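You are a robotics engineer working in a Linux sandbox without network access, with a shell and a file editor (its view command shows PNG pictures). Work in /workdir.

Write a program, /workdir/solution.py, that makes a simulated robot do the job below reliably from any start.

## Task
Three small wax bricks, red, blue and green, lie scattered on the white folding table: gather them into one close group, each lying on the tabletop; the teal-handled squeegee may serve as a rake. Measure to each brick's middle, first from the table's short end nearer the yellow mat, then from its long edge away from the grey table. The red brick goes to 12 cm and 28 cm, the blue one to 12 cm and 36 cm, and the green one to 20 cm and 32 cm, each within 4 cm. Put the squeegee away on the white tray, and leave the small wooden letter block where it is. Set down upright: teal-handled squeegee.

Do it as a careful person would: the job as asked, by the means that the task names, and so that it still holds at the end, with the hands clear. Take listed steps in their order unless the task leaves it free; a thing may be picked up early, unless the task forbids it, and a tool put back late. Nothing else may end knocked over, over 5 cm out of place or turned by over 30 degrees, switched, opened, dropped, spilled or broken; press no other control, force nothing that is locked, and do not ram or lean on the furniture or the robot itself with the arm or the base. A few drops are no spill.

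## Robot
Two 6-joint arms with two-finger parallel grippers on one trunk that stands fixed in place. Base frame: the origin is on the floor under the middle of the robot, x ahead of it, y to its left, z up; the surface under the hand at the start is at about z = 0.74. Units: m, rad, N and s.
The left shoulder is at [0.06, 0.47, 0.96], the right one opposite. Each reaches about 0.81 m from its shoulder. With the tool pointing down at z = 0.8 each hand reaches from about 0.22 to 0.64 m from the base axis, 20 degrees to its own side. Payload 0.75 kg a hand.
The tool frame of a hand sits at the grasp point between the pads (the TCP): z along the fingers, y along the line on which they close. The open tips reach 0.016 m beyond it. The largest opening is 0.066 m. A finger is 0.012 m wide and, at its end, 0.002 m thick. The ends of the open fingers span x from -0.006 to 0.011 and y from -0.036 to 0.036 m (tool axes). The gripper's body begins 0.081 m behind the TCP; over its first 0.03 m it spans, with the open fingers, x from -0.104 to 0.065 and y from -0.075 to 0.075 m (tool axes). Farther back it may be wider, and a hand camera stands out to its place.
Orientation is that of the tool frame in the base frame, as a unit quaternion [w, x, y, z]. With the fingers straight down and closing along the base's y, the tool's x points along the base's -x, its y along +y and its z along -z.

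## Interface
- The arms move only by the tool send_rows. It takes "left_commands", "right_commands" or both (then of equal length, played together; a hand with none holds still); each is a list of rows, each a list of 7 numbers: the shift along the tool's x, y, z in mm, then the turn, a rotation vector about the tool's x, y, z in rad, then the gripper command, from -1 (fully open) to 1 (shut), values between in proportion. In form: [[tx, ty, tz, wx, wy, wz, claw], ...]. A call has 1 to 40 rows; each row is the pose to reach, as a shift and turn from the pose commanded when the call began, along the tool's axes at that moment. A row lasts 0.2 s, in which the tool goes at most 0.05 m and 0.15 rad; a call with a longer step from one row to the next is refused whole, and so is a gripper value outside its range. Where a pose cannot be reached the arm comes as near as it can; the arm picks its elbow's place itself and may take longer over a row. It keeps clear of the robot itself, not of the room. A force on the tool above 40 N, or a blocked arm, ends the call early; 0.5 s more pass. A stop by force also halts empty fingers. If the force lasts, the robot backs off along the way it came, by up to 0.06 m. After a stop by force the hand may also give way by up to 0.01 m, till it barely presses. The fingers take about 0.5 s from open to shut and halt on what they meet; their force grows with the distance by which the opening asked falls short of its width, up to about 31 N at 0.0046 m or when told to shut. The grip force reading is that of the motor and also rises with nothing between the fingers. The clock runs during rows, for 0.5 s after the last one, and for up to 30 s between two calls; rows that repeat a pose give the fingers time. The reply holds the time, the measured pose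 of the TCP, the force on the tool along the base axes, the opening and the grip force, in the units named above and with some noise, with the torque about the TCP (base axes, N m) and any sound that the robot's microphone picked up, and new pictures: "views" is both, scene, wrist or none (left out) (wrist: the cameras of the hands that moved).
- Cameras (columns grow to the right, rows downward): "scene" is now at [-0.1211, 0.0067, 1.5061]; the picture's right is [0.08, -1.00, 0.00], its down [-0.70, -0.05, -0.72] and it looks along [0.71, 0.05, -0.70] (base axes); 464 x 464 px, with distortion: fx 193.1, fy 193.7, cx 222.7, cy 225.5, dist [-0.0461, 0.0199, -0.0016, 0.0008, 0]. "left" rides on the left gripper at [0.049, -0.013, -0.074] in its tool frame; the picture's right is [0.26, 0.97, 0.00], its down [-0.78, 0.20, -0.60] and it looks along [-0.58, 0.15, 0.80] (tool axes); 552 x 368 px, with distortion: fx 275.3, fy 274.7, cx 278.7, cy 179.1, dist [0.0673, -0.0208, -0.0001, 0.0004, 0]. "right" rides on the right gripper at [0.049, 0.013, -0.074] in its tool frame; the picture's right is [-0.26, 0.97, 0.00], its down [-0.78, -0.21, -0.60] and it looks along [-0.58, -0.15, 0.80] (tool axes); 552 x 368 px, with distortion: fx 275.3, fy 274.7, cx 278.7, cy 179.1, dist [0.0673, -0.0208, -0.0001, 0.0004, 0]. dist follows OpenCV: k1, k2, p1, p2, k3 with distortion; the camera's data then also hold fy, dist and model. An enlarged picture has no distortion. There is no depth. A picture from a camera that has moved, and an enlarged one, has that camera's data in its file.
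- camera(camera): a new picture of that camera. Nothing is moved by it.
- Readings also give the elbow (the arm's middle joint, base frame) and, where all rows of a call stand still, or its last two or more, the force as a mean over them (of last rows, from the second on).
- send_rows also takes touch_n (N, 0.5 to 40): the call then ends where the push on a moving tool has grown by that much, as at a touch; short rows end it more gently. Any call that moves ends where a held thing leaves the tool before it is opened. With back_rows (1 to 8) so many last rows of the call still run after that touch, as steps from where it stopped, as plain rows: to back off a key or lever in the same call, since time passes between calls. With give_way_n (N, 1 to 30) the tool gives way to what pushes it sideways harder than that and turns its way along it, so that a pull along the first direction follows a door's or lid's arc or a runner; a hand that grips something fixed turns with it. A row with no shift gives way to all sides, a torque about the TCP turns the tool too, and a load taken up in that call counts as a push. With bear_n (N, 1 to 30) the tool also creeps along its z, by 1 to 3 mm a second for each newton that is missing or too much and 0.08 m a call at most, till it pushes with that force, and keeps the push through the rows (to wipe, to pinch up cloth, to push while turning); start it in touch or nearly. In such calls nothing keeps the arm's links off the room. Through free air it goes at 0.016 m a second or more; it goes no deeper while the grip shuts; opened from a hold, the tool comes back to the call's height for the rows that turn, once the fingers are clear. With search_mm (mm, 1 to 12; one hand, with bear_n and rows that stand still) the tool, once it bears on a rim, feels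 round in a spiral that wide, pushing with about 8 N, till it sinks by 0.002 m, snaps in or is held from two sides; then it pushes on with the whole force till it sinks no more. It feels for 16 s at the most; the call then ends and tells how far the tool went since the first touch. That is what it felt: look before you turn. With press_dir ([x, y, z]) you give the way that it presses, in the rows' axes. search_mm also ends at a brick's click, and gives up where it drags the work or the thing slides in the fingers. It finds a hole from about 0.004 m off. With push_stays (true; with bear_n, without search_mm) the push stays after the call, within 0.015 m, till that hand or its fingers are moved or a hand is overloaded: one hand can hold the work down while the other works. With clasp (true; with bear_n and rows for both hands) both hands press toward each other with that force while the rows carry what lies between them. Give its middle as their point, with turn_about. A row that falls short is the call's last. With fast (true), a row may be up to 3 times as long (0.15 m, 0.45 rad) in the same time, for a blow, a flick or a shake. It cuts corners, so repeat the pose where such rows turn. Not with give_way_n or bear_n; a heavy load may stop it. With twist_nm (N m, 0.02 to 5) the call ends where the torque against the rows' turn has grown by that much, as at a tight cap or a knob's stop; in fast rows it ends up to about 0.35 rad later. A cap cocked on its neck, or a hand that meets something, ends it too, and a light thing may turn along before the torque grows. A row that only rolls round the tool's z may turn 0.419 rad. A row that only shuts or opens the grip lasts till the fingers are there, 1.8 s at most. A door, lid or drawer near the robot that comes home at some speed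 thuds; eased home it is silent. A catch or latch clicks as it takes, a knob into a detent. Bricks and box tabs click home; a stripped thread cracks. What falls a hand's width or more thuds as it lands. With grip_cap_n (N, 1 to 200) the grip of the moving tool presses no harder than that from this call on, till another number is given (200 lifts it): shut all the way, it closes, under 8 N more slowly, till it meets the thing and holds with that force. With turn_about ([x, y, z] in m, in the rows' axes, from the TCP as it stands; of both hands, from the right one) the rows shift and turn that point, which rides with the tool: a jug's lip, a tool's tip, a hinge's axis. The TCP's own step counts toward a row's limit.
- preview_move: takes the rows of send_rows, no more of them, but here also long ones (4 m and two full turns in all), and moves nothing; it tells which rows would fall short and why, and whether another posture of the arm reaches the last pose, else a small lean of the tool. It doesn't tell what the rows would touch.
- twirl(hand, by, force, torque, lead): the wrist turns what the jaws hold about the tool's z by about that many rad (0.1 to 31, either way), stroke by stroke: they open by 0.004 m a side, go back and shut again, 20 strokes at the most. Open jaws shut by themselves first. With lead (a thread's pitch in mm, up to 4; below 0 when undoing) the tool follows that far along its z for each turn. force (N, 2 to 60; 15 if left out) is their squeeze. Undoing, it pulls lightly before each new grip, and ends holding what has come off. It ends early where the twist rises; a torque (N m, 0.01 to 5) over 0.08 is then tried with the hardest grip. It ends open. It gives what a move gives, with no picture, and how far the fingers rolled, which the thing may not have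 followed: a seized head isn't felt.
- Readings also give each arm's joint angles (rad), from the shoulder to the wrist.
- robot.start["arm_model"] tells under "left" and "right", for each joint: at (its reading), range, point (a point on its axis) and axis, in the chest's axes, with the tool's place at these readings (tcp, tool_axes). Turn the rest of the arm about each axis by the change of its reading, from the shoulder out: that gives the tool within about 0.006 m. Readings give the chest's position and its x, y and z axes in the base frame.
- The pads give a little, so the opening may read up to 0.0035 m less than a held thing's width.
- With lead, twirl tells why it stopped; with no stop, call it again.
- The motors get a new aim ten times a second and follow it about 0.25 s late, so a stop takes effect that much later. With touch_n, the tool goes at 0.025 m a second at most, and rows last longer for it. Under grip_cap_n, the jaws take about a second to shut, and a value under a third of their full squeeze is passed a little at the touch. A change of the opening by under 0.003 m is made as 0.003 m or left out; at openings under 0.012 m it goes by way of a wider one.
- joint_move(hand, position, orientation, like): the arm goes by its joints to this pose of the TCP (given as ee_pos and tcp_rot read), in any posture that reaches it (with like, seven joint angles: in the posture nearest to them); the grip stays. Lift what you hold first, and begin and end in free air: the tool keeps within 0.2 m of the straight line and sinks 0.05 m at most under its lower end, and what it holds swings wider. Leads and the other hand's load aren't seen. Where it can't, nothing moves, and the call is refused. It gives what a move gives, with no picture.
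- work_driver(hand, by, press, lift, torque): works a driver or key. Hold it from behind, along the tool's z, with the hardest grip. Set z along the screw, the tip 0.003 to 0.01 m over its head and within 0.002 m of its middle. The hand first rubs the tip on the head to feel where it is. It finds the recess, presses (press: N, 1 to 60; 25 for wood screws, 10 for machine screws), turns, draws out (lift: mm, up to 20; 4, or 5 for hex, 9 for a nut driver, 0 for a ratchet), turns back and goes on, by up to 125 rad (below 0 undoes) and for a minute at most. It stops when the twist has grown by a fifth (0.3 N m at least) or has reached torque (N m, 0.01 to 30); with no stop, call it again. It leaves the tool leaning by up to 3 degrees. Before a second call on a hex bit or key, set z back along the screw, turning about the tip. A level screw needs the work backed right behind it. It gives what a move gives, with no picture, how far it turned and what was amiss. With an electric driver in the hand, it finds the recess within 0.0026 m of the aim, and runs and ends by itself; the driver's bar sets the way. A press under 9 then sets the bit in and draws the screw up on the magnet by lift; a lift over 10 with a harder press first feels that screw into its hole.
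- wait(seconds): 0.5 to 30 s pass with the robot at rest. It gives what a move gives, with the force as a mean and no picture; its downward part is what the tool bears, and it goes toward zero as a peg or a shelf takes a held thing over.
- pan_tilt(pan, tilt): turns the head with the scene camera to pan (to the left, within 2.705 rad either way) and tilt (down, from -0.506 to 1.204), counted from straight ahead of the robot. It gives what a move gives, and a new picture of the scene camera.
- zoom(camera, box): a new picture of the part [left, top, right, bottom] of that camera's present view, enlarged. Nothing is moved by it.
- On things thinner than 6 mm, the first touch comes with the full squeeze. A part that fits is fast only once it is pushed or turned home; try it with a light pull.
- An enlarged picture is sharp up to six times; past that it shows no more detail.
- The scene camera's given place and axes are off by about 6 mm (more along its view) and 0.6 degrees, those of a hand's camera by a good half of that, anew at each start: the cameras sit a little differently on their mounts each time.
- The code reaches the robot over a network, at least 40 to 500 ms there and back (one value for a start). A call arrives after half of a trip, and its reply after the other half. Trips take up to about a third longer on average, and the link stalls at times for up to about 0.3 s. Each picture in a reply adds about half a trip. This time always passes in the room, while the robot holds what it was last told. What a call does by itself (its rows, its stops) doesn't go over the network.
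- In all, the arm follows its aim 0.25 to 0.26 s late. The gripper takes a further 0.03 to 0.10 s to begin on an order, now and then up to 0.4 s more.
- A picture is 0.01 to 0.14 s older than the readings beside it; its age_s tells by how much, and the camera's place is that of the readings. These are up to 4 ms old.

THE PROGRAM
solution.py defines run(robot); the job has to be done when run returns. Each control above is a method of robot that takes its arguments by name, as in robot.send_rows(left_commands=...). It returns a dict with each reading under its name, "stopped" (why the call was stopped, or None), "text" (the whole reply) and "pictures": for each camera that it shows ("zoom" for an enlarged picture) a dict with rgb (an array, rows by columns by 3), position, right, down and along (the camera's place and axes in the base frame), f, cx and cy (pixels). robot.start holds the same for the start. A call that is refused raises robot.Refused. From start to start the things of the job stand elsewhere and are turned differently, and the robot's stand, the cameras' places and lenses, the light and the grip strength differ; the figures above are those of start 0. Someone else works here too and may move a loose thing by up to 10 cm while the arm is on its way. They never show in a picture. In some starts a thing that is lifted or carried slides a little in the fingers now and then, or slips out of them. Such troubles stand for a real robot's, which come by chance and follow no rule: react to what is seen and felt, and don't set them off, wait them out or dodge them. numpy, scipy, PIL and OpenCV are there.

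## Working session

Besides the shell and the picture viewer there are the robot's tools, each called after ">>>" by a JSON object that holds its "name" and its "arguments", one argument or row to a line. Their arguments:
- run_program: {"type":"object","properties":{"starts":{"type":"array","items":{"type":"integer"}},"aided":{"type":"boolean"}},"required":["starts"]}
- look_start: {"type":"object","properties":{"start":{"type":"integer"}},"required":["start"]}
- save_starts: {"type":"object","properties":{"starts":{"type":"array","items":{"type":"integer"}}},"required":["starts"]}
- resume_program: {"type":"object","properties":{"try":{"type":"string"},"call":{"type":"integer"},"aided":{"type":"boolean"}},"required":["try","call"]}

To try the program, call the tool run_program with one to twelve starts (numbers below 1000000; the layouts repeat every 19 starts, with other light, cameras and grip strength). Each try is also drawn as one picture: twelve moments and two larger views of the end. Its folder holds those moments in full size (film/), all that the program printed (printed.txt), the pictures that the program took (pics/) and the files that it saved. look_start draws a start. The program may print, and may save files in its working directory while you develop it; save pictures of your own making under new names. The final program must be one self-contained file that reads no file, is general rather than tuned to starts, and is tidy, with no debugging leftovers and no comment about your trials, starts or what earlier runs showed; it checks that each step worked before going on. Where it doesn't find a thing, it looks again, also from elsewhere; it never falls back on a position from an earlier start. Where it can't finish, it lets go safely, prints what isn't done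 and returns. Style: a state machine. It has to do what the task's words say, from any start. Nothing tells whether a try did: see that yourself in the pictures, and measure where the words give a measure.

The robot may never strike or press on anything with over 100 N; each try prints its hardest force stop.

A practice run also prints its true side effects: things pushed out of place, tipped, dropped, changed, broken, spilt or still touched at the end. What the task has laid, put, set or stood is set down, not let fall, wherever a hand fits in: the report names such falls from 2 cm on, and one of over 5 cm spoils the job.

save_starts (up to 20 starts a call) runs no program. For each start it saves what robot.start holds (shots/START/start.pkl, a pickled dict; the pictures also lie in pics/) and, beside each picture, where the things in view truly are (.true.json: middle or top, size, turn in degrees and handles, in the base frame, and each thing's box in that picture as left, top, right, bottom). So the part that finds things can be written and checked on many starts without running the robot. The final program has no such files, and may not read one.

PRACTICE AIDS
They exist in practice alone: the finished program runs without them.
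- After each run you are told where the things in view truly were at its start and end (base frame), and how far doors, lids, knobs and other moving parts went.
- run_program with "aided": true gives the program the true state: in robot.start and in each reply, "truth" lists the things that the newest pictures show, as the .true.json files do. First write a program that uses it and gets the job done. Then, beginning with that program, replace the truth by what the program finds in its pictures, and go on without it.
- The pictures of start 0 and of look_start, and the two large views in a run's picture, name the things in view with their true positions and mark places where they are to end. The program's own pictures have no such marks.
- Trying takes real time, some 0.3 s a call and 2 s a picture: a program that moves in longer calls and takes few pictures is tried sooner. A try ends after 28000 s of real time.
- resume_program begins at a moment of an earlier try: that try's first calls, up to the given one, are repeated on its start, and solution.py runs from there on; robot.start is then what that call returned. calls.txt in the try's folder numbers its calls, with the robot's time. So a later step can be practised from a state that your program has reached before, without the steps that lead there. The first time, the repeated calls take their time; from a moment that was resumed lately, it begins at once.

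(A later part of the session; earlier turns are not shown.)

```bash
cd /workdir && ls && wc -l p*.py dbg.py && cat build.sh lg.sh && cat p4_job.py
```

```text
__pycache__
build.sh
cal.py
cal2.py
camerr.py
col.py
dbg.py
dbg1.py
dev.py
ev1.py
evplan.py
explore_tail.py
g1.py
g2.py
held.py
jm.py
jm2.py
kin.py
lay.py
lg.sh
mk.py
mont.py
my
p0_head.py
p1_view.py
p1b_table.py
p1c_things.py
p1d_tray.py
p2_arm.py
p3_plan.py
p4_job.py
pics
pk.py
reach.py
runs
shots
solution.py
start0
t_data.py
t_move.py
tab.py
   45 p0_head.py
   78 p1_view.py
   66 p1b_table.py
  159 p1c_things.py
   35 p1d_tray.py
  158 p2_arm.py
  326 p3_plan.py
  252 p4_job.py
   12 pk.py
   79 dbg.py
 1210 total
#!/bin/bash
cd /workdir
cat $(ls p[0-9]*.py | LC_ALL=C sort) > solution.py
[ -n "$DEBUG" ] && cat dbg.py >> solution.py
python3 -m py_compile solution.py && wc -l solution.py
#!/bin/bash
# lg.sh dir : short log
grep -v -E "move |held " $1/log.txt | grep -v -E "^\[.*(choose|survey|let_go|grip|reach|carry|set_down|touch|slide)$" | grep -v -E "^      (tray|red|blue|green|squeegee|block)" | cut -c1-${2:-175}


# ------------------------------------------------------------------- the job

class Job:
    """The state machine: each state is a method that returns the next one."""

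    TO_MOVE = BRICKS + ("squeegee",)
    CLOSE_ENOUGH = 0.024
    MOST_ROUNDS = 30
    TRAVEL_Z = 0.96

    def __init__(self, robot):
        self.robot = robot
        self.arms = [Arm(robot, side) for side in ("left", "right")]
        self.overview = self.table = self.mend = self.planner = self.plan = None
        self.things = {}
        self.offset = np.zeros(3)  # from where the scene camera sees a thing to where the arm's readings put it
        self.rounds = 0

    def run(self):
        state = self.find_table
        while state:
            state = state()

    # -- looking

    def zoom(self, points):
        box = self.overview.box_round(points)
        return View(self.robot.zoom(camera="scene", box=box)["pictures"]["zoom"], self.mend)

    def work_area(self):
        return self.zoom(self.table.point(np.array([0.0, 0.0, 0.8, 0.8]), np.array([-0.04, 0.78, -0.04, 0.78])))

    def hand_view(self, arm):
        return View(self.robot.camera(camera=arm.side)["pictures"][arm.side])

    def on_table(self, place):
        along, across, _ = self.table.measure(place)
        return -0.02 < along < 0.88 and -0.05 < across < Table.WIDTH

    def floor_at(self, place):
        return TABLE_Z + TRAY_FLOOR * self.planner.over_tray(place)

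    def locate(self, view, name, spread=SCENE_SPREAD):
        if name == "tray":
            return find_tray(view, self.table, self.things.get(name))
        thing = find_thing(view, name, self.on_table, spread)
        if thing and self.planner.over_tray(thing.pos):
            thing = find_thing(view, name, self.on_table, spread, self.floor_at(thing.pos))
        return thing

    def glance(self, held=None):
        """Look past the arm for things that have been moved, and note their new places."""
        view, moved = self.work_area(), False
        for name, thing in self.things.items():
            if name == "tray" or (name != held and has_left(view, thing, self.on_table)):
                seen = self.locate(view, name)
                if seen and flat_distance(seen.pos, thing.pos) > 0.012:
                    self.things[name], moved = seen, True
        return moved

    def sight(self, arm, thing, doubt):
        """The thing as the hand's camera sees it, in the frame of that arm's readings; None if it isn't as expected."""
        floor = thing.pos[2] - thing.height / 2
        seen = find_thing(self.hand_view(arm), thing.name, lambda place: flat_distance(place, thing.pos) < 0.12, HAND_SPREAD, floor)
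        if seen and seen.rot[:, 0] @ thing.rot[:, 0] < 0:
            seen.rot = seen.rot @ HALF_TURN
        return seen if seen and flat_distance(seen.pos, thing.pos) < doubt and abs(wrap(seen.heading - thing.heading)) < 0.3 else None

    def slid_by(self, grip):
        """Look at the thing in the fingers and update the grip; how far it has slid down."""
        view, (pos, rot) = self.hand_view(grip.arm), grip.held()
        guesses = [(pos - drop * UP, rot) for drop in (0.0, 0.015, 0.03, 0.045)]
        fits = [fit_thing(view, grip.name, mask, guesses, HELD_SPREAD) for mask in patches(view, grip.name, lambda place: True)[:1]]
        if not fits or not fits[0] or fits[0].misfit > 0.15:
            return 0.0
        held = fits[0]
        grip.pos, grip.rot = held.rot.T @ (grip.arm.pos - held.pos), held.rot.T @ grip.arm.rot
        return pos[2] - held.pos[2]

    # -- moving

    def go(self, arm, pos, rot, pace=0.04):
        """A move through free air, taken up again where the joints' friction has stopped it."""
        return any(arm.move(pos, rot, pace) for _ in range(3))

    def park(self, arm):
        home = np.array([0.34, arm.shoulder[1], 1.02])
        if np.linalg.norm(arm.pos - home) < 0.03:
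            return
        if arm.pos[2] < 0.85:
            self.go(arm, arm.drawn_in(arm.pos - 0.03 * arm.rot[:, 2] + 0.05 * UP, arm.rot), arm.rot, 0.025)
        if arm.pos[2] < self.TRAVEL_Z:
            rot = tool_axes(heading_of(-arm.rot[:, 0]))
            self.go(arm, arm.drawn_in(np.r_[arm.pos[:2], self.TRAVEL_Z], rot), rot)
        arm.claw = -1.0
        self.go(arm, home, tool_axes(0.0))

    def hover(self, arm, pos, rot):
        """From the parked pose to a pose over the table."""
        upright = tool_axes(heading_of(-rot[:, 0]))
        return (self.go(arm, arm.drawn_in(np.r_[pos[:2], self.TRAVEL_Z], upright), upright)
                and self.go(arm, arm.drawn_in(pos, rot), rot))

    def holding(self):
        return -0.006 < self.plan.arm.opening - self.plan.thing.size[1] < 0.004

    def done(self, name):
        thing = self.things.get(name)
        if not thing or (name == "squeegee" and "tray" not in self.things):
            return False
        return flat_distance(thing.pos, self.planner.goal(name)) < self.CLOSE_ENOUGH

    # -- states

    def find_table(self):
        for arm in self.arms:
            self.park(arm)
        for pan, tilt in ((0.0, 0.9), (0.1, 0.8), (-0.1, 0.95)):
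            self.overview = View(self.robot.pan_tilt(pan=pan, tilt=tilt)["pictures"]["scene"])
            sketch = sketch_table(self.overview)
            corners = sketch and sketch.point(np.array([-0.05, -0.05, 2.1, 2.1]), np.array([-0.06, 0.8, -0.06, 0.8]))
            fit = sketch and fit_table(self.zoom(corners), sketch)
            if fit:
                self.table, self.mend = fit
                self.planner = Planner(self.arms, self.table, self.things)
                return self.survey
        return self.finish

    def survey(self):
        for arm in self.arms:
            self.park(arm)
        view = self.work_area()
        for name in ("tray", "block") + self.TO_MOVE:
            before, seen = self.things.get(name), self.locate(view, name)
            if before and seen and flat_distance(before.pos, seen.pos) > 0.02:
                self.planner.forgive(name)
            if seen:
                self.things[name] = seen
            elif name != "block":
                self.things.pop(name, None)
        return self.choose

    def choose(self):
        self.rounds += 1
        pending = [name for name in self.TO_MOVE if name in self.things and not self.done(name)]
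        self.plan = self.planner.next_plan(pending) if self.rounds <= self.MOST_ROUNDS else None
        if not self.plan:
            return self.finish
        self.planner.failures[self.plan.key] += 1
        return self.reach if isinstance(self.plan, Carry) else self.touch

    def reach(self):
        """Bring the open fingers round the thing, steering by the hand's camera."""
        grip, arm, thing = self.plan.grip, self.plan.arm, self.plan.thing
        far, near = (0.12, 0.075) if thing.name == "squeegee" else (0.10, 0.045)
        pos, rot = grip.tool(thing.pos, thing.rot)
        if not self.hover(arm, pos - far * rot[:, 2], rot) or self.glance():
            return self.survey
        for back, doubt in ((near, 0.05), (0.012, 0.02)):
            thing = self.sight(arm, thing, doubt)
            if not thing:
                return self.survey
            pos, rot = grip.tool(thing.pos, thing.rot)
            if not arm.settle(arm.drawn_in(pos - back * rot[:, 2], rot, strained=True), rot, 0.02):
                return self.survey
        if arm.touch_down(0.012, rot[:, 2]):
            arm.move(arm.pos + 0.002 * UP, rot, in_touch=True)
        self.offset = (thing.pos - self.plan.thing.pos) * [1, 1, 0.5]
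        return self.grip

    def grip(self):
        self.plan.arm.set_opening(0.0)
        if not self.holding():
            return self.let_go
        self.slid_by(self.plan.grip)
        return self.carry

    def carry(self):
        plan, grip, arm = self.plan, self.plan.grip, self.plan.arm
        watched = grip.name == "squeegee"
        route = self.planner.route(grip, (arm.pos - self.offset, arm.rot), grip.tool(plan.target.pos, plan.target.rot), 0.04 if watched else 1)
        for pos, rot in route or []:
            pos = arm.drawn_in(pos + self.offset, rot, strained=True)
            any(arm.move(pos, rot, 0.02) or not self.holding() for _ in range(3))
            if not self.holding():
                return self.survey
            if watched and self.slid_by(grip) > 0.012:
                self.planner.retarget(plan, give_up=True)
                return self.carry
        if self.glance(grip.name):
            self.planner.retarget(plan, give_up=False)
            return self.carry
        return self.set_down

    def set_down(self):
        plan, arm = self.plan, self.plan.arm
        pos, rot = plan.grip.tool(plan.target.pos + self.offset, plan.target.rot)
        arm.move(arm.drawn_in(pos + 0.012 * UP, rot, strained=True), rot, 0.012)
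        if self.holding():
            arm.touch_down(0.045)
        return self.let_go if self.holding() else self.survey

    def let_go(self):
        arm = self.plan.arm
        arm.set_opening(self.plan.thing.size[1] + 0.016)
        arm.move(arm.pos - 0.008 * arm.rot[:, 2], arm.aim[1], 0.012, in_touch=True)
        return self.survey

    def touch(self):
        """Set the shut fingertips on a brick."""
        plan, arm, thing = self.plan, self.plan.arm, self.plan.thing
        (pos,), (rot,), _ = plan.tool(thing.pos[None])
        if not self.hover(arm, pos + 0.07 * UP - 0.03 * rot[:, 2], rot) or self.glance():
            return self.survey
        for height, doubt in ((0.035, 0.05), (0.01, 0.02)):
            thing = self.sight(arm, thing, doubt)
            if not thing:
                return self.survey
            (place,), (axes,), (strain,) = plan.tool(thing.pos[None])
            pos, rot = (place, axes) if np.isfinite(strain) else (thing.pos + plan.spot - rot @ plan.EDGE, rot)
            if height < 0.02:
                arm.set_opening(0.0)
            if not arm.move(arm.drawn_in(pos + height * UP, rot, strained=True), rot, 0.02):
                return self.survey
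        self.offset = thing.pos - plan.thing.pos
        if arm.touch_down(0.03):
            return self.slide
        return self.survey

    def slide(self):
        plan, arm = self.plan, self.plan.arm
        shares = np.linspace(0, 1, int(np.linalg.norm(plan.shift) / 0.05) + 2)[1:]
        for pos, rot, strain in zip(*plan.tool(plan.thing.pos + self.offset + np.outer(shares, plan.shift))):
            press = np.interp(flat_distance(pos, arm.shoulder), (0.4, 0.6), (0.004, 0.008))
            if not (np.isfinite(strain) and arm.move(np.r_[pos[:2], arm.pos[2] - press], rot, 0.012, in_touch=True)):
                break
        arm.move(arm.drawn_in(arm.pos + 0.015 * UP, arm.aim[1], strained=True), arm.aim[1], in_touch=True)
        return self.survey

    def finish(self):
        for arm in self.arms:
            self.park(arm)
        for name in self.TO_MOVE:
            if not self.done(name):
                print(f"Not done: the {name} is not in its place.")
        return None


def run(robot):
    Job(robot).run()
```

```bash
cd /workdir && cat p0_head.py p2_arm.py
```

```text
from collections import Counter
from itertools import product

import cv2
import numpy as np
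from scipy.optimize import least_squares
from scipy.spatial.transform import Rotation

UP = np.array([0.0, 0.0, 1.0])
TABLE_Z = 0.74


# ------------------------------------------------------------------ geometry

def turn(vector):
    return Rotation.from_rotvec(vector).as_matrix()


def turn_of(matrix):
    return Rotation.from_matrix(matrix).as_rotvec()


def yawed(angle):
    return turn(UP * angle)


def heading_of(vector):
    return float(np.arctan2(vector[1], vector[0]))


def towards(angle):
    return np.array([np.cos(angle), np.sin(angle), 0.0])


def wrap(angle, period=2 * np.pi):
    return (angle + period / 2) % period - period / 2


def tool_axes(heading, lean=0.0):
    """Fingers down and leaning along `heading`, the way the hand's camera looks."""
    return yawed(heading) @ turn([0.0, np.pi - lean, 0.0])


def flat_distance(a, b):
    return float(np.hypot(a[0] - b[0], a[1] - b[1]))


# ----------------------------------------------------------------------- arm

class Arm:
    """Kinematics and motion of one arm, with the joints' friction taken up ahead of each move."""

    JOINTS = [0, 1, 3, 4, 5, 6]
    FULL_OPENING = 0.066
    WRIST_TO_TCP = 0.2
    ARM_LENGTH = 0.606
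    WRIST_REACH = 0.578

    def __init__(self, robot, side):
        self.robot, self.side = robot, side
        start = robot.start
        model = start["arm_model"][side]
        chest, origin = np.array(start["chest axes"]).T, np.array(start["chest position"])
        self.zero = np.array(model["at"])[self.JOINTS]
        self.limits = np.array(model["range"])[self.JOINTS]
        self.points = np.array(model["point"])[self.JOINTS] @ chest.T + origin
        axes = np.array(model["axis"])[self.JOINTS] @ chest.T
        self.axes = axes / np.linalg.norm(axes, axis=1, keepdims=True)
        self.tcp_zero = chest @ model["tcp"] + origin
        self.rot_zero = Rotation.from_matrix(chest @ np.array(model["tool_axes"]).T).as_matrix()
        self.shoulder = self.points[1]
        self.slack = np.zeros(6)
        self.claw = -1.0
        self.read(start)
        self.aim = self.pos, self.rot

    def read(self, reply):
        w, x, y, z = reply[self.side + "_tcp_rot"]
        self.pos = np.array(reply[self.side + "_ee_pos"])
        self.rot = Rotation.from_quat([x, y, z, w]).as_matrix()
        self.joints = np.array(reply[self.side + "_joint angles"])[self.JOINTS]
        self.opening = reply[self.side + "_opening"]
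        self.lifted_by = reply[self.side + "_wrist_force"][2]
        self.stopped = reply["stopped"]
        self.reply = reply

    def forward(self, joints):
        """The tool's place and axes, and the Jacobian."""
        rot, shift, points, axes = np.eye(3), np.zeros(3), [], []
        for point, axis, step in zip(self.points, self.axes, turn(self.axes * (joints - self.zero)[:, None])):
            points.append(rot @ point + shift)
            axes.append(rot @ axis)
            shift = shift + rot @ (point - step @ point)
            rot = rot @ step
        pos = rot @ self.tcp_zero + shift
        return pos, rot @ self.rot_zero, np.vstack([np.cross(axes, pos - np.array(points)).T, np.array(axes).T])

    def inverse(self, pos, rot, seed):
        joints = seed.copy()
        for _ in range(40):
            p, r, jacobian = self.forward(joints)
            error = np.r_[pos - p, turn_of(rot @ r.T)]
            if np.abs(error).max() < 2e-5:
                break
            step = np.linalg.solve(jacobian.T @ jacobian + 1e-6 * np.eye(6), jacobian.T @ error)
            joints += step * min(1.0, 0.4 / np.abs(step).max())
            joints[2] = max(joints[2], 0.15)
        return joints

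    def stretch(self, pos, rot):
        return np.linalg.norm(pos - self.WRIST_TO_TCP * rot[..., 2] - self.shoulder, axis=-1)

    def at_ease(self, pos, rot, strained=False):
        """For a stack of poses: which lie well inside the reach and the wrist's range (if `strained`, only just)."""
        span = pos - self.WRIST_TO_TCP * rot[:, :, 2] - self.shoulder
        stretch, bearing = np.linalg.norm(span, axis=1), np.arctan2(span[:, 1], span[:, 0])
        pitch = np.arcsin(span[:, 2] / stretch) - np.arccos(np.minimum(stretch / self.ARM_LENGTH, 1))
        forearm = np.column_stack([np.cos(pitch) * np.cos(bearing), np.cos(pitch) * np.sin(bearing), np.sin(pitch)])
        bend = np.arccos(np.clip((forearm * rot[:, :, 2]).sum(axis=1), -1, 1))
        roll = np.abs(wrap(np.arctan2(-rot[:, 1, 0], -rot[:, 0, 0]) - bearing))
        leaning = rot[:, 2, 2] > -0.99
        steep_enough = np.where(leaning, rot[:, 2, 2] < np.sin(pitch - 0.3 + 0.1 * strained), True)
        within = (stretch > 0.19) & (stretch < self.WRIST_REACH + 0.012 * strained)
        return within & (bend < 2.0) & steep_enough & (roll < np.where(leaning, 2.0, 2.75))

    def drawn_in(self, pos, rot, strained=False):
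        """`pos`, shifted towards the shoulder as far as is needed to keep the arm bent."""
        span = pos - self.WRIST_TO_TCP * rot[:, 2] - self.shoulder
        excess = np.hypot(*span[:2]) - np.sqrt((self.WRIST_REACH + (0.013 if strained else -0.005)) ** 2 - span[2] ** 2)
        return pos - max(excess, 0.0) * towards(heading_of(span))

    def posture(self, pos, rot):
        """Joint angles for a pose, elbow up and wrist bent down; None where it is out of reach."""
        if not 0.15 < self.stretch(pos, rot) < self.WRIST_REACH + 0.017:
            return None
        wrist = pos - self.WRIST_TO_TCP * rot[:, 2]
        swing = wrap(heading_of(wrist - self.shoulder) - heading_of(self.points[4] - self.shoulder))
        seed = self.zero.copy()
        seed[0] += swing * self.axes[0, 2]
        seed[5] += turn_of((yawed(swing) @ self.rot_zero).T @ rot)[2] * (self.axes[5] @ self.rot_zero[:, 2])
        joints = self.inverse(pos, rot, seed)
        joints[[3, 5]] = wrap(joints[[3, 5]])
        inside = np.all(joints > self.limits[:, 0] + 0.05) and np.all(joints < self.limits[:, 1] - 0.05)
        return joints if inside and joints[4] > 0.15 and abs(joints[3]) < 1.6 else None

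    def _slack_range(self, pos):
        """How far each joint's command must lead before the joint follows, backward and forward."""
        shoulder = 0.002 + 0.048 * min(flat_distance(pos, self.shoulder), 0.58)
        return (-np.array([0.002, shoulder, 0.008, 0.003, 0.004, 0.003]),
                np.array([0.002, 0.010, 0.010, 0.003, 0.004, 0.003]))

    def _send(self, rows):
        self.read(self.robot.send_rows(**{self.side + "_commands": [[float(v) for v in row] for row in rows]}))
        if self.stopped:
            self.slack[:] = 0.0
            self.aim = self.pos, self.rot

    def move(self, pos, rot, pace=0.03, in_touch=False):
        """A straight move at `pace` m a row; False where it is out of reach or was stopped.

        In free air it counts from the reading, which takes out the last move's error; in touch from the last aim."""
        goal = self.posture(pos, rot)
        if goal is None:
            return False
        here, turned = self.aim if in_touch else (self.pos, self.rot)
        joints = start = self.inverse(here, turned, self.joints)
        count = int(max(np.linalg.norm(pos - here) / pace, np.abs(goal - start)[[0, 3, 5]].sum() / 0.11,
                        np.linalg.norm(turn_of(turned.T @ rot)) / 0.09)) + 1
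        aims = [self.forward(joints + self.slack)[:2]]
        for share in np.arange(1, count + 1) / count:
            place = here + share * (pos - here)
            reached = self.inverse(place, self.forward(start + share * (goal - start))[1], joints)
            self.slack = np.clip(self.slack + 12 * (reached - joints), *self._slack_range(place))
            joints = reached
            (p, r), (q, s) = aims[-1], self.forward(joints + self.slack)[:2]
            parts = int(max(np.linalg.norm(q - p) / 0.045, np.linalg.norm(turn_of(r.T @ s)) / 0.135)) + 1
            aims += [(p + (q - p) * k / parts, r @ turn(turn_of(r.T @ s) * k / parts)) for k in range(1, parts + 1)]
        self.aim = pos, rot
        for first in range(0, len(aims) - 1, 20):
            p, r = aims[first]
            self._send([[*(1000 * r.T @ (q - p)), *turn_of(r.T @ s), self.claw] for q, s in aims[first + 1:first + 21]])
            if self.stopped:
                return False
        return True

    def touch_down(self, depth, way=-UP):
        """Step along `way` until the tool bears on something; False where it doesn't within `depth`."""
        free = np.clip(self.lifted_by, 4.0, 6.5)
        count = int(np.ceil(depth / 0.003))
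        for _ in range(count):
            if not self.move(self.aim[0] + depth / count * way, self.aim[1], in_touch=True):
                return bool(self.stopped)
            if self.lifted_by > free + 4.0 or self.pos[2] - self.aim[0][2] > 0.015:
                return True
        return False

    def settle(self, pos, rot, pace=0.03):
        """Move, and correct once what the soft joints leave over."""
        return self.move(pos, rot, pace) and (np.linalg.norm(self.pos - pos) < 0.005 or self.move(pos, rot, pace))

    def set_opening(self, width):
        self.claw = float(np.clip(1 - 2 * width / self.FULL_OPENING, -1, 1))
        self._send([[0] * 6 + [self.claw]] * 2)
```

```bash
cd /workdir && cat p3_plan.py
```

```text
# ------------------------------------------------------------------ planning

GOALS = {"red": (0.12, 0.28), "blue": (0.12, 0.36), "green": (0.20, 0.32)}
TRAY_FLOOR = 0.012
PAD = np.array([0.0025, 0.0, 0.008])
TIP = np.array([0.0025, 0.0, 0.016])
HALF_TURN = yawed(np.pi)


def hand_points(opening):
    """Points on the fingers, the camera, the gripper's body and the wrist, in the tool's frame."""
    fingers = [(x, side * y, 0.016 - d) for d in (0, 0.01, 0.02, 0.035, 0.05, 0.07) for side in (-1, 1)
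               for x in (-0.006 - 0.2 * d, 0.011 + 0.2 * d) for y in (opening / 2, opening / 2 + 0.003 + 0.45 * d)]
    camera = [(x, y, -0.062) for x in (0.04, 0.06) for y in (-0.022, 0.022)]
    body = [(x, y, -0.081) for x in np.linspace(-0.104, 0.065, 7) for y in np.linspace(-0.075, 0.075, 6)]
    wrist = [(*(0.05 * towards(a)[:2]), z) for a in np.arange(6) * np.pi / 3 for z in (-0.15, -0.21)]
    return np.array(fingers + camera + body + wrist)


OPEN_HAND, SHUT_HAND = hand_points(Arm.FULL_OPENING), hand_points(0.0)


def hull_points(name):
    """Points round the lower and the upper rim of a thing."""
    size = KINDS[name].size
    return np.array([(x, y, z) for x in np.linspace(-0.5, 0.5, int(size[0] / 0.02) + 2)
                     for y in (-0.5, 0, 0.5) for z in (-0.5, 0.5)]) * size


def clearance(points, pos, rot, obstacles):
    """For a stack of poses: the least distance from `points`, which ride with the pose, to an obstacle."""
    placed = pos[:, None] + points @ rot.transpose(0, 2, 1)
    return np.min([thing.clearance(placed).min(axis=1) for thing in obstacles], axis=0)


def crowding(gap):
    return np.where(gap > 0.005, 150 * np.maximum(0.025 - gap, 0), np.inf)


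def straining(arm, pos, rot):
    """For a stack of tool poses: the cost of a long reach and of a flat lean."""
    return 35 * np.maximum(arm.stretch(pos, rot) - 0.55, 0) + 1.5 * np.arccos(np.clip(-rot[:, 2, 2], -1, 1)) ** 2


class Grip:
    """An arm's hold across a thing's short side, the fingers leaning along its long side.

    `pos` and `rot` are the tool's pose in the thing's frame."""

    def __init__(self, arm, name, lean):
        self.arm, self.name, self.lean = arm, name, lean
        height = 0.03 + 0.025 * lean if name == "squeegee" else 0.003 + 0.008 * np.cos(lean) + 0.0085 * np.sin(lean)
        self.rot = tool_axes(0.0, lean)
        self.pos = (height - KINDS[name].size[2] / 2) * UP - self.rot @ PAD
        self.key = (name, arm.side, round(lean, 1))

    def tool(self, pos, rot):
        return pos + rot @ self.pos, rot @ self.rot

    def held(self):
        """The pose of the thing in the fingers."""
        rot = self.arm.rot @ self.rot.T
        return self.arm.pos - rot @ self.pos, rot

    def costs(self, pos, rot, obstacles):
        """How awkward this grip is for each of a stack of the thing's poses; infinite where it won't do."""
        pos, rot = self.tool(pos, rot)
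        costs = np.full(len(pos), np.inf)
        fine = self.arm.at_ease(pos, rot)
        if fine.any():
            pos, rot = pos[fine], rot[fine]
            gap = np.min([clearance(OPEN_HAND, pos - back * rot[:, :, 2], rot, obstacles) for back in (0, 0.04)], axis=0)
            costs[fine] = crowding(gap) + straining(self.arm, pos, rot)
        return costs


class Poses:
    """Poses in which a thing might be left, each with a cost."""

    def __init__(self, name, places, headings, costs, obstacles):
        self.pos = np.repeat(np.array(places), len(headings), axis=0)
        self.rot = np.tile(turn(np.outer(headings, UP)), (len(places), 1, 1))
        self.costs = np.ravel(costs) + crowding(clearance(hull_points(name), self.pos, self.rot, obstacles) - 0.004)

    def costs_for(self, grip, obstacles, flipped=False):
        costs, fine = self.costs.copy(), np.isfinite(self.costs)
        costs[fine] += grip.costs(self.pos[fine], self.rot[fine] @ HALF_TURN if flipped else self.rot[fine], obstacles)
        return costs


class Carry:
    """A plan: take `thing` with `grip` and set it down as `target`."""

    def __init__(self, grip, thing, target, final, cost):
        self.grip, self.thing, self.target, self.final, self.cost = grip, thing, target, final, cost
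        self.arm, self.key = grip.arm, grip.key


class Draw:
    """A plan: press the shut fingertips on a brick and slide it over the table by `shift`."""

    LEANS = np.array([tool_axes(0.0, lean) for lean in np.radians(np.arange(8, 61, 2))])
    EDGE = TIP + [0.0085, 0, 0]

    def __init__(self, arm, thing, swing, inward):
        self.arm, self.thing, self.swing = arm, thing, swing
        self.spot = thing.height / 2 * UP - inward * towards(heading_of(thing.pos - arm.shoulder))
        self.key, self.shift, self.cost = (thing.name, arm.side, "draw", swing), None, np.inf

    def tool(self, places):
        """For each place of the brick: the tool pose that touches it with the least strain, and that strain."""
        spans = places - self.arm.shoulder
        rot = (turn(np.outer(np.arctan2(spans[:, 1], spans[:, 0]) + self.swing, UP))[:, None] @ self.LEANS).reshape(-1, 3, 3)
        pos = np.repeat(places + self.spot, len(self.LEANS), axis=0) - rot @ self.EDGE
        extra = np.where(self.arm.at_ease(pos, rot), 0, np.where(self.arm.at_ease(pos, rot, strained=True), 3, np.inf))
        costs = straining(self.arm, pos, rot) + extra
        best = costs.reshape(len(places), -1).argmin(axis=1) + len(self.LEANS) * np.arange(len(places))
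        return pos[best], rot[best], costs[best]


class Planner:
    """Chooses the next move for a thing by cost: reach, room for the hand, and the moves still to follow."""

    ANOTHER_MOVE = 1.5

    def __init__(self, arms, table, things):
        self.arms, self.table, self.things = arms, table, things
        self.failures = Counter()
        self.fixtures = [
            Thing("jars", table.point(0.72, Table.WIDTH + 0.265, 0.085), table.rot, size=(1.0, 0.5, 0.18)),
            Thing("robot's plate", np.array([-0.135, 0.0, 0.79]), np.eye(3), size=(0.6, 1.4, 0.09)),
        ]

    def obstacles(self, *without):
        return self.fixtures + [thing for name, thing in self.things.items() if name not in without]

    def over_tray(self, pos):
        tray = self.things.get("tray")
        return tray is not None and tray.clearance(np.r_[pos[:2], tray.pos[2]]) < 0

    def from_edge(self, places):
        measures = self.table.measure(places)
        return np.minimum(measures[..., 0], Table.WIDTH / 2 - np.abs(measures[..., 1] - Table.WIDTH / 2))

    def goal(self, name):
        if name in GOALS:
            return self.table.point(*GOALS[name], BRICK_SIZE[2] / 2)
        return np.r_[self.things["tray"].pos[:2], TABLE_Z + TRAY_FLOOR + KINDS[name].size[2] / 2]

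    def grips(self, name):
        leans = (0, 12, 24, 34) if name == "squeegee" else (0, 15, 25, 35)
        return [Grip(arm, name, np.radians(lean)) for arm in self.arms for lean in leans]

    def goal_poses(self, name, headings=np.arange(24) * np.pi / 12):
        if name == "squeegee":
            askew = np.radians([-33, -20, 0, 20, 33])
            headings = self.things["tray"].heading + np.r_[askew, askew + np.pi]
            return Poses(name, [self.goal(name)], headings, [0, 0.5, 0.8, 0.5, 0] * 2, self.obstacles(name, "tray"))
        shifts = [np.zeros(3)] + [radius * towards(a) for radius in (0.007, 0.014) for a in np.arange(8) * np.pi / 4]
        costs = np.add.outer(150 * np.linalg.norm(shifts, axis=1), 0.1 * np.abs(np.sin(2 * np.array(headings))))
        return Poses(name, self.goal(name) + shifts, headings, costs, self.obstacles(name))

    def free_poses(self, name, places, costs, headings=np.arange(18) * np.pi / 9):
        """Poses on the tabletop that leave the other things and their goals free."""
        inside = self.from_edge(places) > KINDS[name].size[0] / 2 + 0.015
        goals = [Thing(other, self.goal(other), np.eye(3), size=(0.06, 0.06, 0.018)) for other in BRICKS if other != name
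                 and not (other in self.things and flat_distance(self.things[other].pos, self.goal(other)) < 0.04)]
        return Poses(name, places[inside], headings, np.repeat(costs[inside], len(headings)), self.obstacles(name) + goals)

    def poses_round(self, name, middle, radius, step):
        """Free poses within `radius` of `middle`, the nearer the cheaper."""
        offsets = np.arange(-radius, radius + 1e-6, step)
        shifts = np.array([[x, y, 0.0] for x in offsets for y in offsets if np.hypot(x, y) < radius + 1e-6])
        places = np.r_[middle[:2], TABLE_Z + KINDS[name].size[2] / 2] + shifts
        return self.free_poses(name, places, np.linalg.norm(places - self.things[name].pos, axis=1))

    def pick(self, grip):
        """The cost of taking the thing with this grip, and its pose turned the way that suits."""
        thing = self.things[grip.name]
        rots = np.array([thing.rot, thing.rot @ HALF_TURN])
        obstacles = self.obstacles(grip.name, "tray" if self.over_tray(thing.pos) else None)
        costs = grip.costs(np.array([thing.pos] * 2), rots, obstacles)
        costs += 0.1 * (1 - rots[:, :, 0] @ towards(heading_of(thing.pos - grip.arm.shoulder)))
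        return costs.min() + 2 * self.failures[grip.key], Thing(grip.name, thing.pos, rots[costs.argmin()])

    def place(self, grip, poses, rot):
        """The cheapest of `poses` for a thing now turned as `rot`: its cost and the thing set down there."""
        costs = poses.costs_for(grip, self.obstacles(grip.name)) + 0.2 * (1 - poses.rot[:, :, 0] @ rot[:, 0])
        best = costs.argmin()
        return costs[best], Thing(grip.name, poses.pos[best], poses.rot[best])

    def carry(self, name, poses, final):
        best, plan = np.inf, None
        for grip in self.grips(name):
            cost, thing = self.pick(grip)
            if cost < best:
                more, target = self.place(grip, poses, thing.rot)
                if cost + more < best:
                    best, plan = cost + more, Carry(grip, thing, target, final, cost + more)
        return plan

    def onward(self, name, spots):
        """What it costs to carry the thing to its goal from each of `spots`."""
        goals, obstacles = self.goal_poses(name), self.obstacles(name)
        costs = np.full(len(spots.costs), np.inf)
        for grip in self.grips(name):
            last = goals.costs_for(grip, obstacles).min()
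            if np.isfinite(last):
                for flipped in (False, True):
                    costs = np.minimum(costs, last + spots.costs_for(grip, obstacles, flipped))
        return costs + self.ANOTHER_MOVE

    def relay(self, name):
        """A carry to a place between the arms from which another grip gets the thing to its goal."""
        if not any(np.isfinite(self.pick(grip)[0]) for grip in self.grips(name)):
            return None
        spots = self.poses_round(name, np.array([0.4, 0.0]), 0.225, 0.025)
        spots.costs = self.onward(name, spots) + np.linalg.norm(spots.pos - self.goal(name), axis=1)
        return self.carry(name, spots, False)

    def draw(self, name):
        """A slide to the goal, to a place from which a grip gets it there, or at least nearer."""
        thing, goal, obstacles = self.things[name], self.goal(name), self.obstacles(name)
        places = thing.pos + np.array([length * towards(a) for length in np.arange(0.04, 0.25, 0.025) for a in np.arange(24) * np.pi / 12])
        goals, spots = self.goal_poses(name, [thing.heading]), self.free_poses(name, places, np.zeros(len(places)), [thing.heading])
        left_to_go = np.linalg.norm(spots.pos - goal, axis=1)
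        ends = np.vstack([goals.pos, spots.pos])
        shifts = (ends - thing.pos) * [1, 1, 0]
        costs = np.r_[goals.costs, np.minimum(self.onward(name, spots) + left_to_go, 8 + spots.costs + 30 * left_to_go)]
        slides = thing.pos + (shifts[:, None] * np.linspace(0.1, 0.9, 9)[:, None]).reshape(-1, 3)
        gaps = clearance(hull_points(name), np.vstack([thing.pos, slides]), thing.rot[None], obstacles)
        costs += 1 + 4 * np.linalg.norm(shifts, axis=1) + 0.7 * crowding(gaps[1:].reshape(len(ends), -1).min(axis=1) + max(0.01 - gaps[0], 0))
        best = None
        for plan in (Draw(arm, thing, swing, inward) for arm in self.arms for swing in (0, -0.4, 0.4) for inward in (0, 0.013)):
            pos, rot, strain = plan.tool(thing.pos[None])
            if not np.isfinite(strain[0]):
                continue
            own = strain[0] + 60 * np.hypot(*plan.spot[:2]) + 0.5 * abs(plan.swing) + 2 * self.failures[plan.key]
            totals = own + costs + 0.5 * plan.tool(ends)[2]
            for index in np.argsort(totals)[:6]:
                pos, rot, strain = plan.tool(thing.pos + np.outer(np.linspace(0, 1, 8), shifts[index]))
                cost = totals[index] + 0.5 * crowding(clearance(SHUT_HAND, pos, rot, obstacles).min())
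                if cost < plan.cost and np.isfinite(strain).all():
                    plan.shift, plan.cost = shifts[index], cost
            best = plan if plan.cost < (best.cost if best else np.inf) else best
        return best

    def next_move(self, name):
        direct = self.carry(name, self.goal_poses(name), True)
        if direct and direct.cost < 2.0:
            return direct
        slides = name in BRICKS and not self.over_tray(self.things[name].pos)
        return min(filter(None, (direct, self.relay(name), slides and self.draw(name))), key=lambda plan: plan.cost, default=None)

    def in_the_way(self, name, place, movable, within):
        """The movable thing, other than the named one, that is nearest to `place` and within that distance."""
        gaps = {other: self.things[other].clearance(place) for other in movable if other != name}
        return min((other for other in gaps if gaps[other] < within), key=gaps.get, default=None)

    def aside(self, name, away_from):
        """A carry that only takes a thing out of the way."""
        spots = self.poses_round(name, self.things[name].pos, 0.28, 0.04)
        spots.costs += np.where(np.linalg.norm(spots.pos - away_from, axis=1) > 0.16, 0, np.inf)
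        return self.carry(name, spots, False)

    def next_plan(self, pending):
        """The bricks first, clearing away what hinders them; then the squeegee."""
        bricks = [name for name in pending if name in BRICKS]
        blockers = {name: self.in_the_way(name, self.goal(name), pending, 0.035) for name in bricks}
        for name in bricks:
            plan = not blockers[name] and self.next_move(name)
            if plan:
                return plan
        for name in bricks:
            place = self.goal(name) if blockers[name] else self.things[name].pos
            blocker = self.in_the_way(name, place, pending, 0.1)
            plan = blocker and self.aside(blocker, place)
            if plan:
                return plan
        return self.next_move("squeegee") if "squeegee" in pending and "tray" in self.things else None

    def forgive(self, name):
        self.failures = Counter({key: count for key, count in self.failures.items() if key[0] != name})

    def retarget(self, plan, give_up):
        """A new place for a thing in the hand: its goal as things stand now, else the nearest free spot."""
        name, (pos, rot) = plan.thing.name, plan.grip.held()
        cost, target = self.place(plan.grip, self.goal_poses(name), rot) if plan.final and not give_up else (np.inf, None)
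        if not np.isfinite(cost):
            spots = self.poses_round(name, pos, 0.15, 0.025)
            spots.costs += 30 * np.linalg.norm(spots.pos - pos, axis=1) + 5 * (1 - spots.rot[:, :, 0] @ rot[:, 0])
            plan.final, (cost, target) = False, self.place(plan.grip, spots, rot)
        if np.isfinite(cost):
            plan.target = target

    def route(self, grip, start, end, leg):
        """Tool poses about `leg` apart by which a held thing goes from `start` to over `end`: low, and round things rather than over them."""
        arm, obstacles = grip.arm, self.obstacles(grip.name)
        hull = (hull_points(grip.name) - grip.pos) @ grip.rot
        points = np.vstack([hand_points(KINDS[grip.name].size[1]), hull])
        postures = [arm.posture(arm.drawn_in(pos, rot), rot) for pos, rot in (start, end)]
        if any(joints is None for joints in postures):
            return None
        shares, corners = np.linspace(0, 1, 21), [0, 4, 16, 20]
        rots = np.array([arm.forward(postures[0] + share * (postures[1] - postures[0]))[1] for share in shares])
        sideways = towards(heading_of(end[0] - start[0]) + np.pi / 2)
        detours = (0.0, 0.04, -0.04, 0.08, -0.08, 0.13, -0.13)
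        best, route = np.inf, None
        for lift, first, second in product((0.03, 0.045, 0.06, 0.1, 0.13), detours, detours):
            cost = 25 * lift + 2 * (abs(first) + abs(second))
            if cost > best:
                continue
            turns = start[0] + np.outer(shares[corners], end[0] - start[0]) + np.outer([0, first, second, 0], sideways)
            turns[:, 2] = np.maximum(TABLE_Z + lift - (hull @ end[1][2]).min(), end[0][2] + 0.02)
            turns = np.array([arm.drawn_in(pos, rot) for pos, rot in zip(turns, rots[corners])])
            way = np.column_stack([np.interp(shares, shares[corners], turns[:, axis]) for axis in range(3)])
            if arm.stretch(way, rots).min() < 0.2 or self.from_edge(turns[1:3]).min() < min(0.04, self.from_edge(turns[[0, 3]]).min()):
                continue
            cost += 300 * max(0.016 - clearance(points, way, rots, obstacles).min(), 0)
            cost += 20 * max(0.012 - clearance(hull, way[2:-2] - 0.03 * UP, rots[2:-2], obstacles).min(), 0)
            if cost < best:
                legs = np.r_[0, np.cumsum(np.linalg.norm(np.diff(way, axis=0), axis=1))] // leg
                best, route = cost, [(way[i], rots[i]) for i in range(len(way)) if i in corners or legs[i] > legs[i - 1]]
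        return route
```

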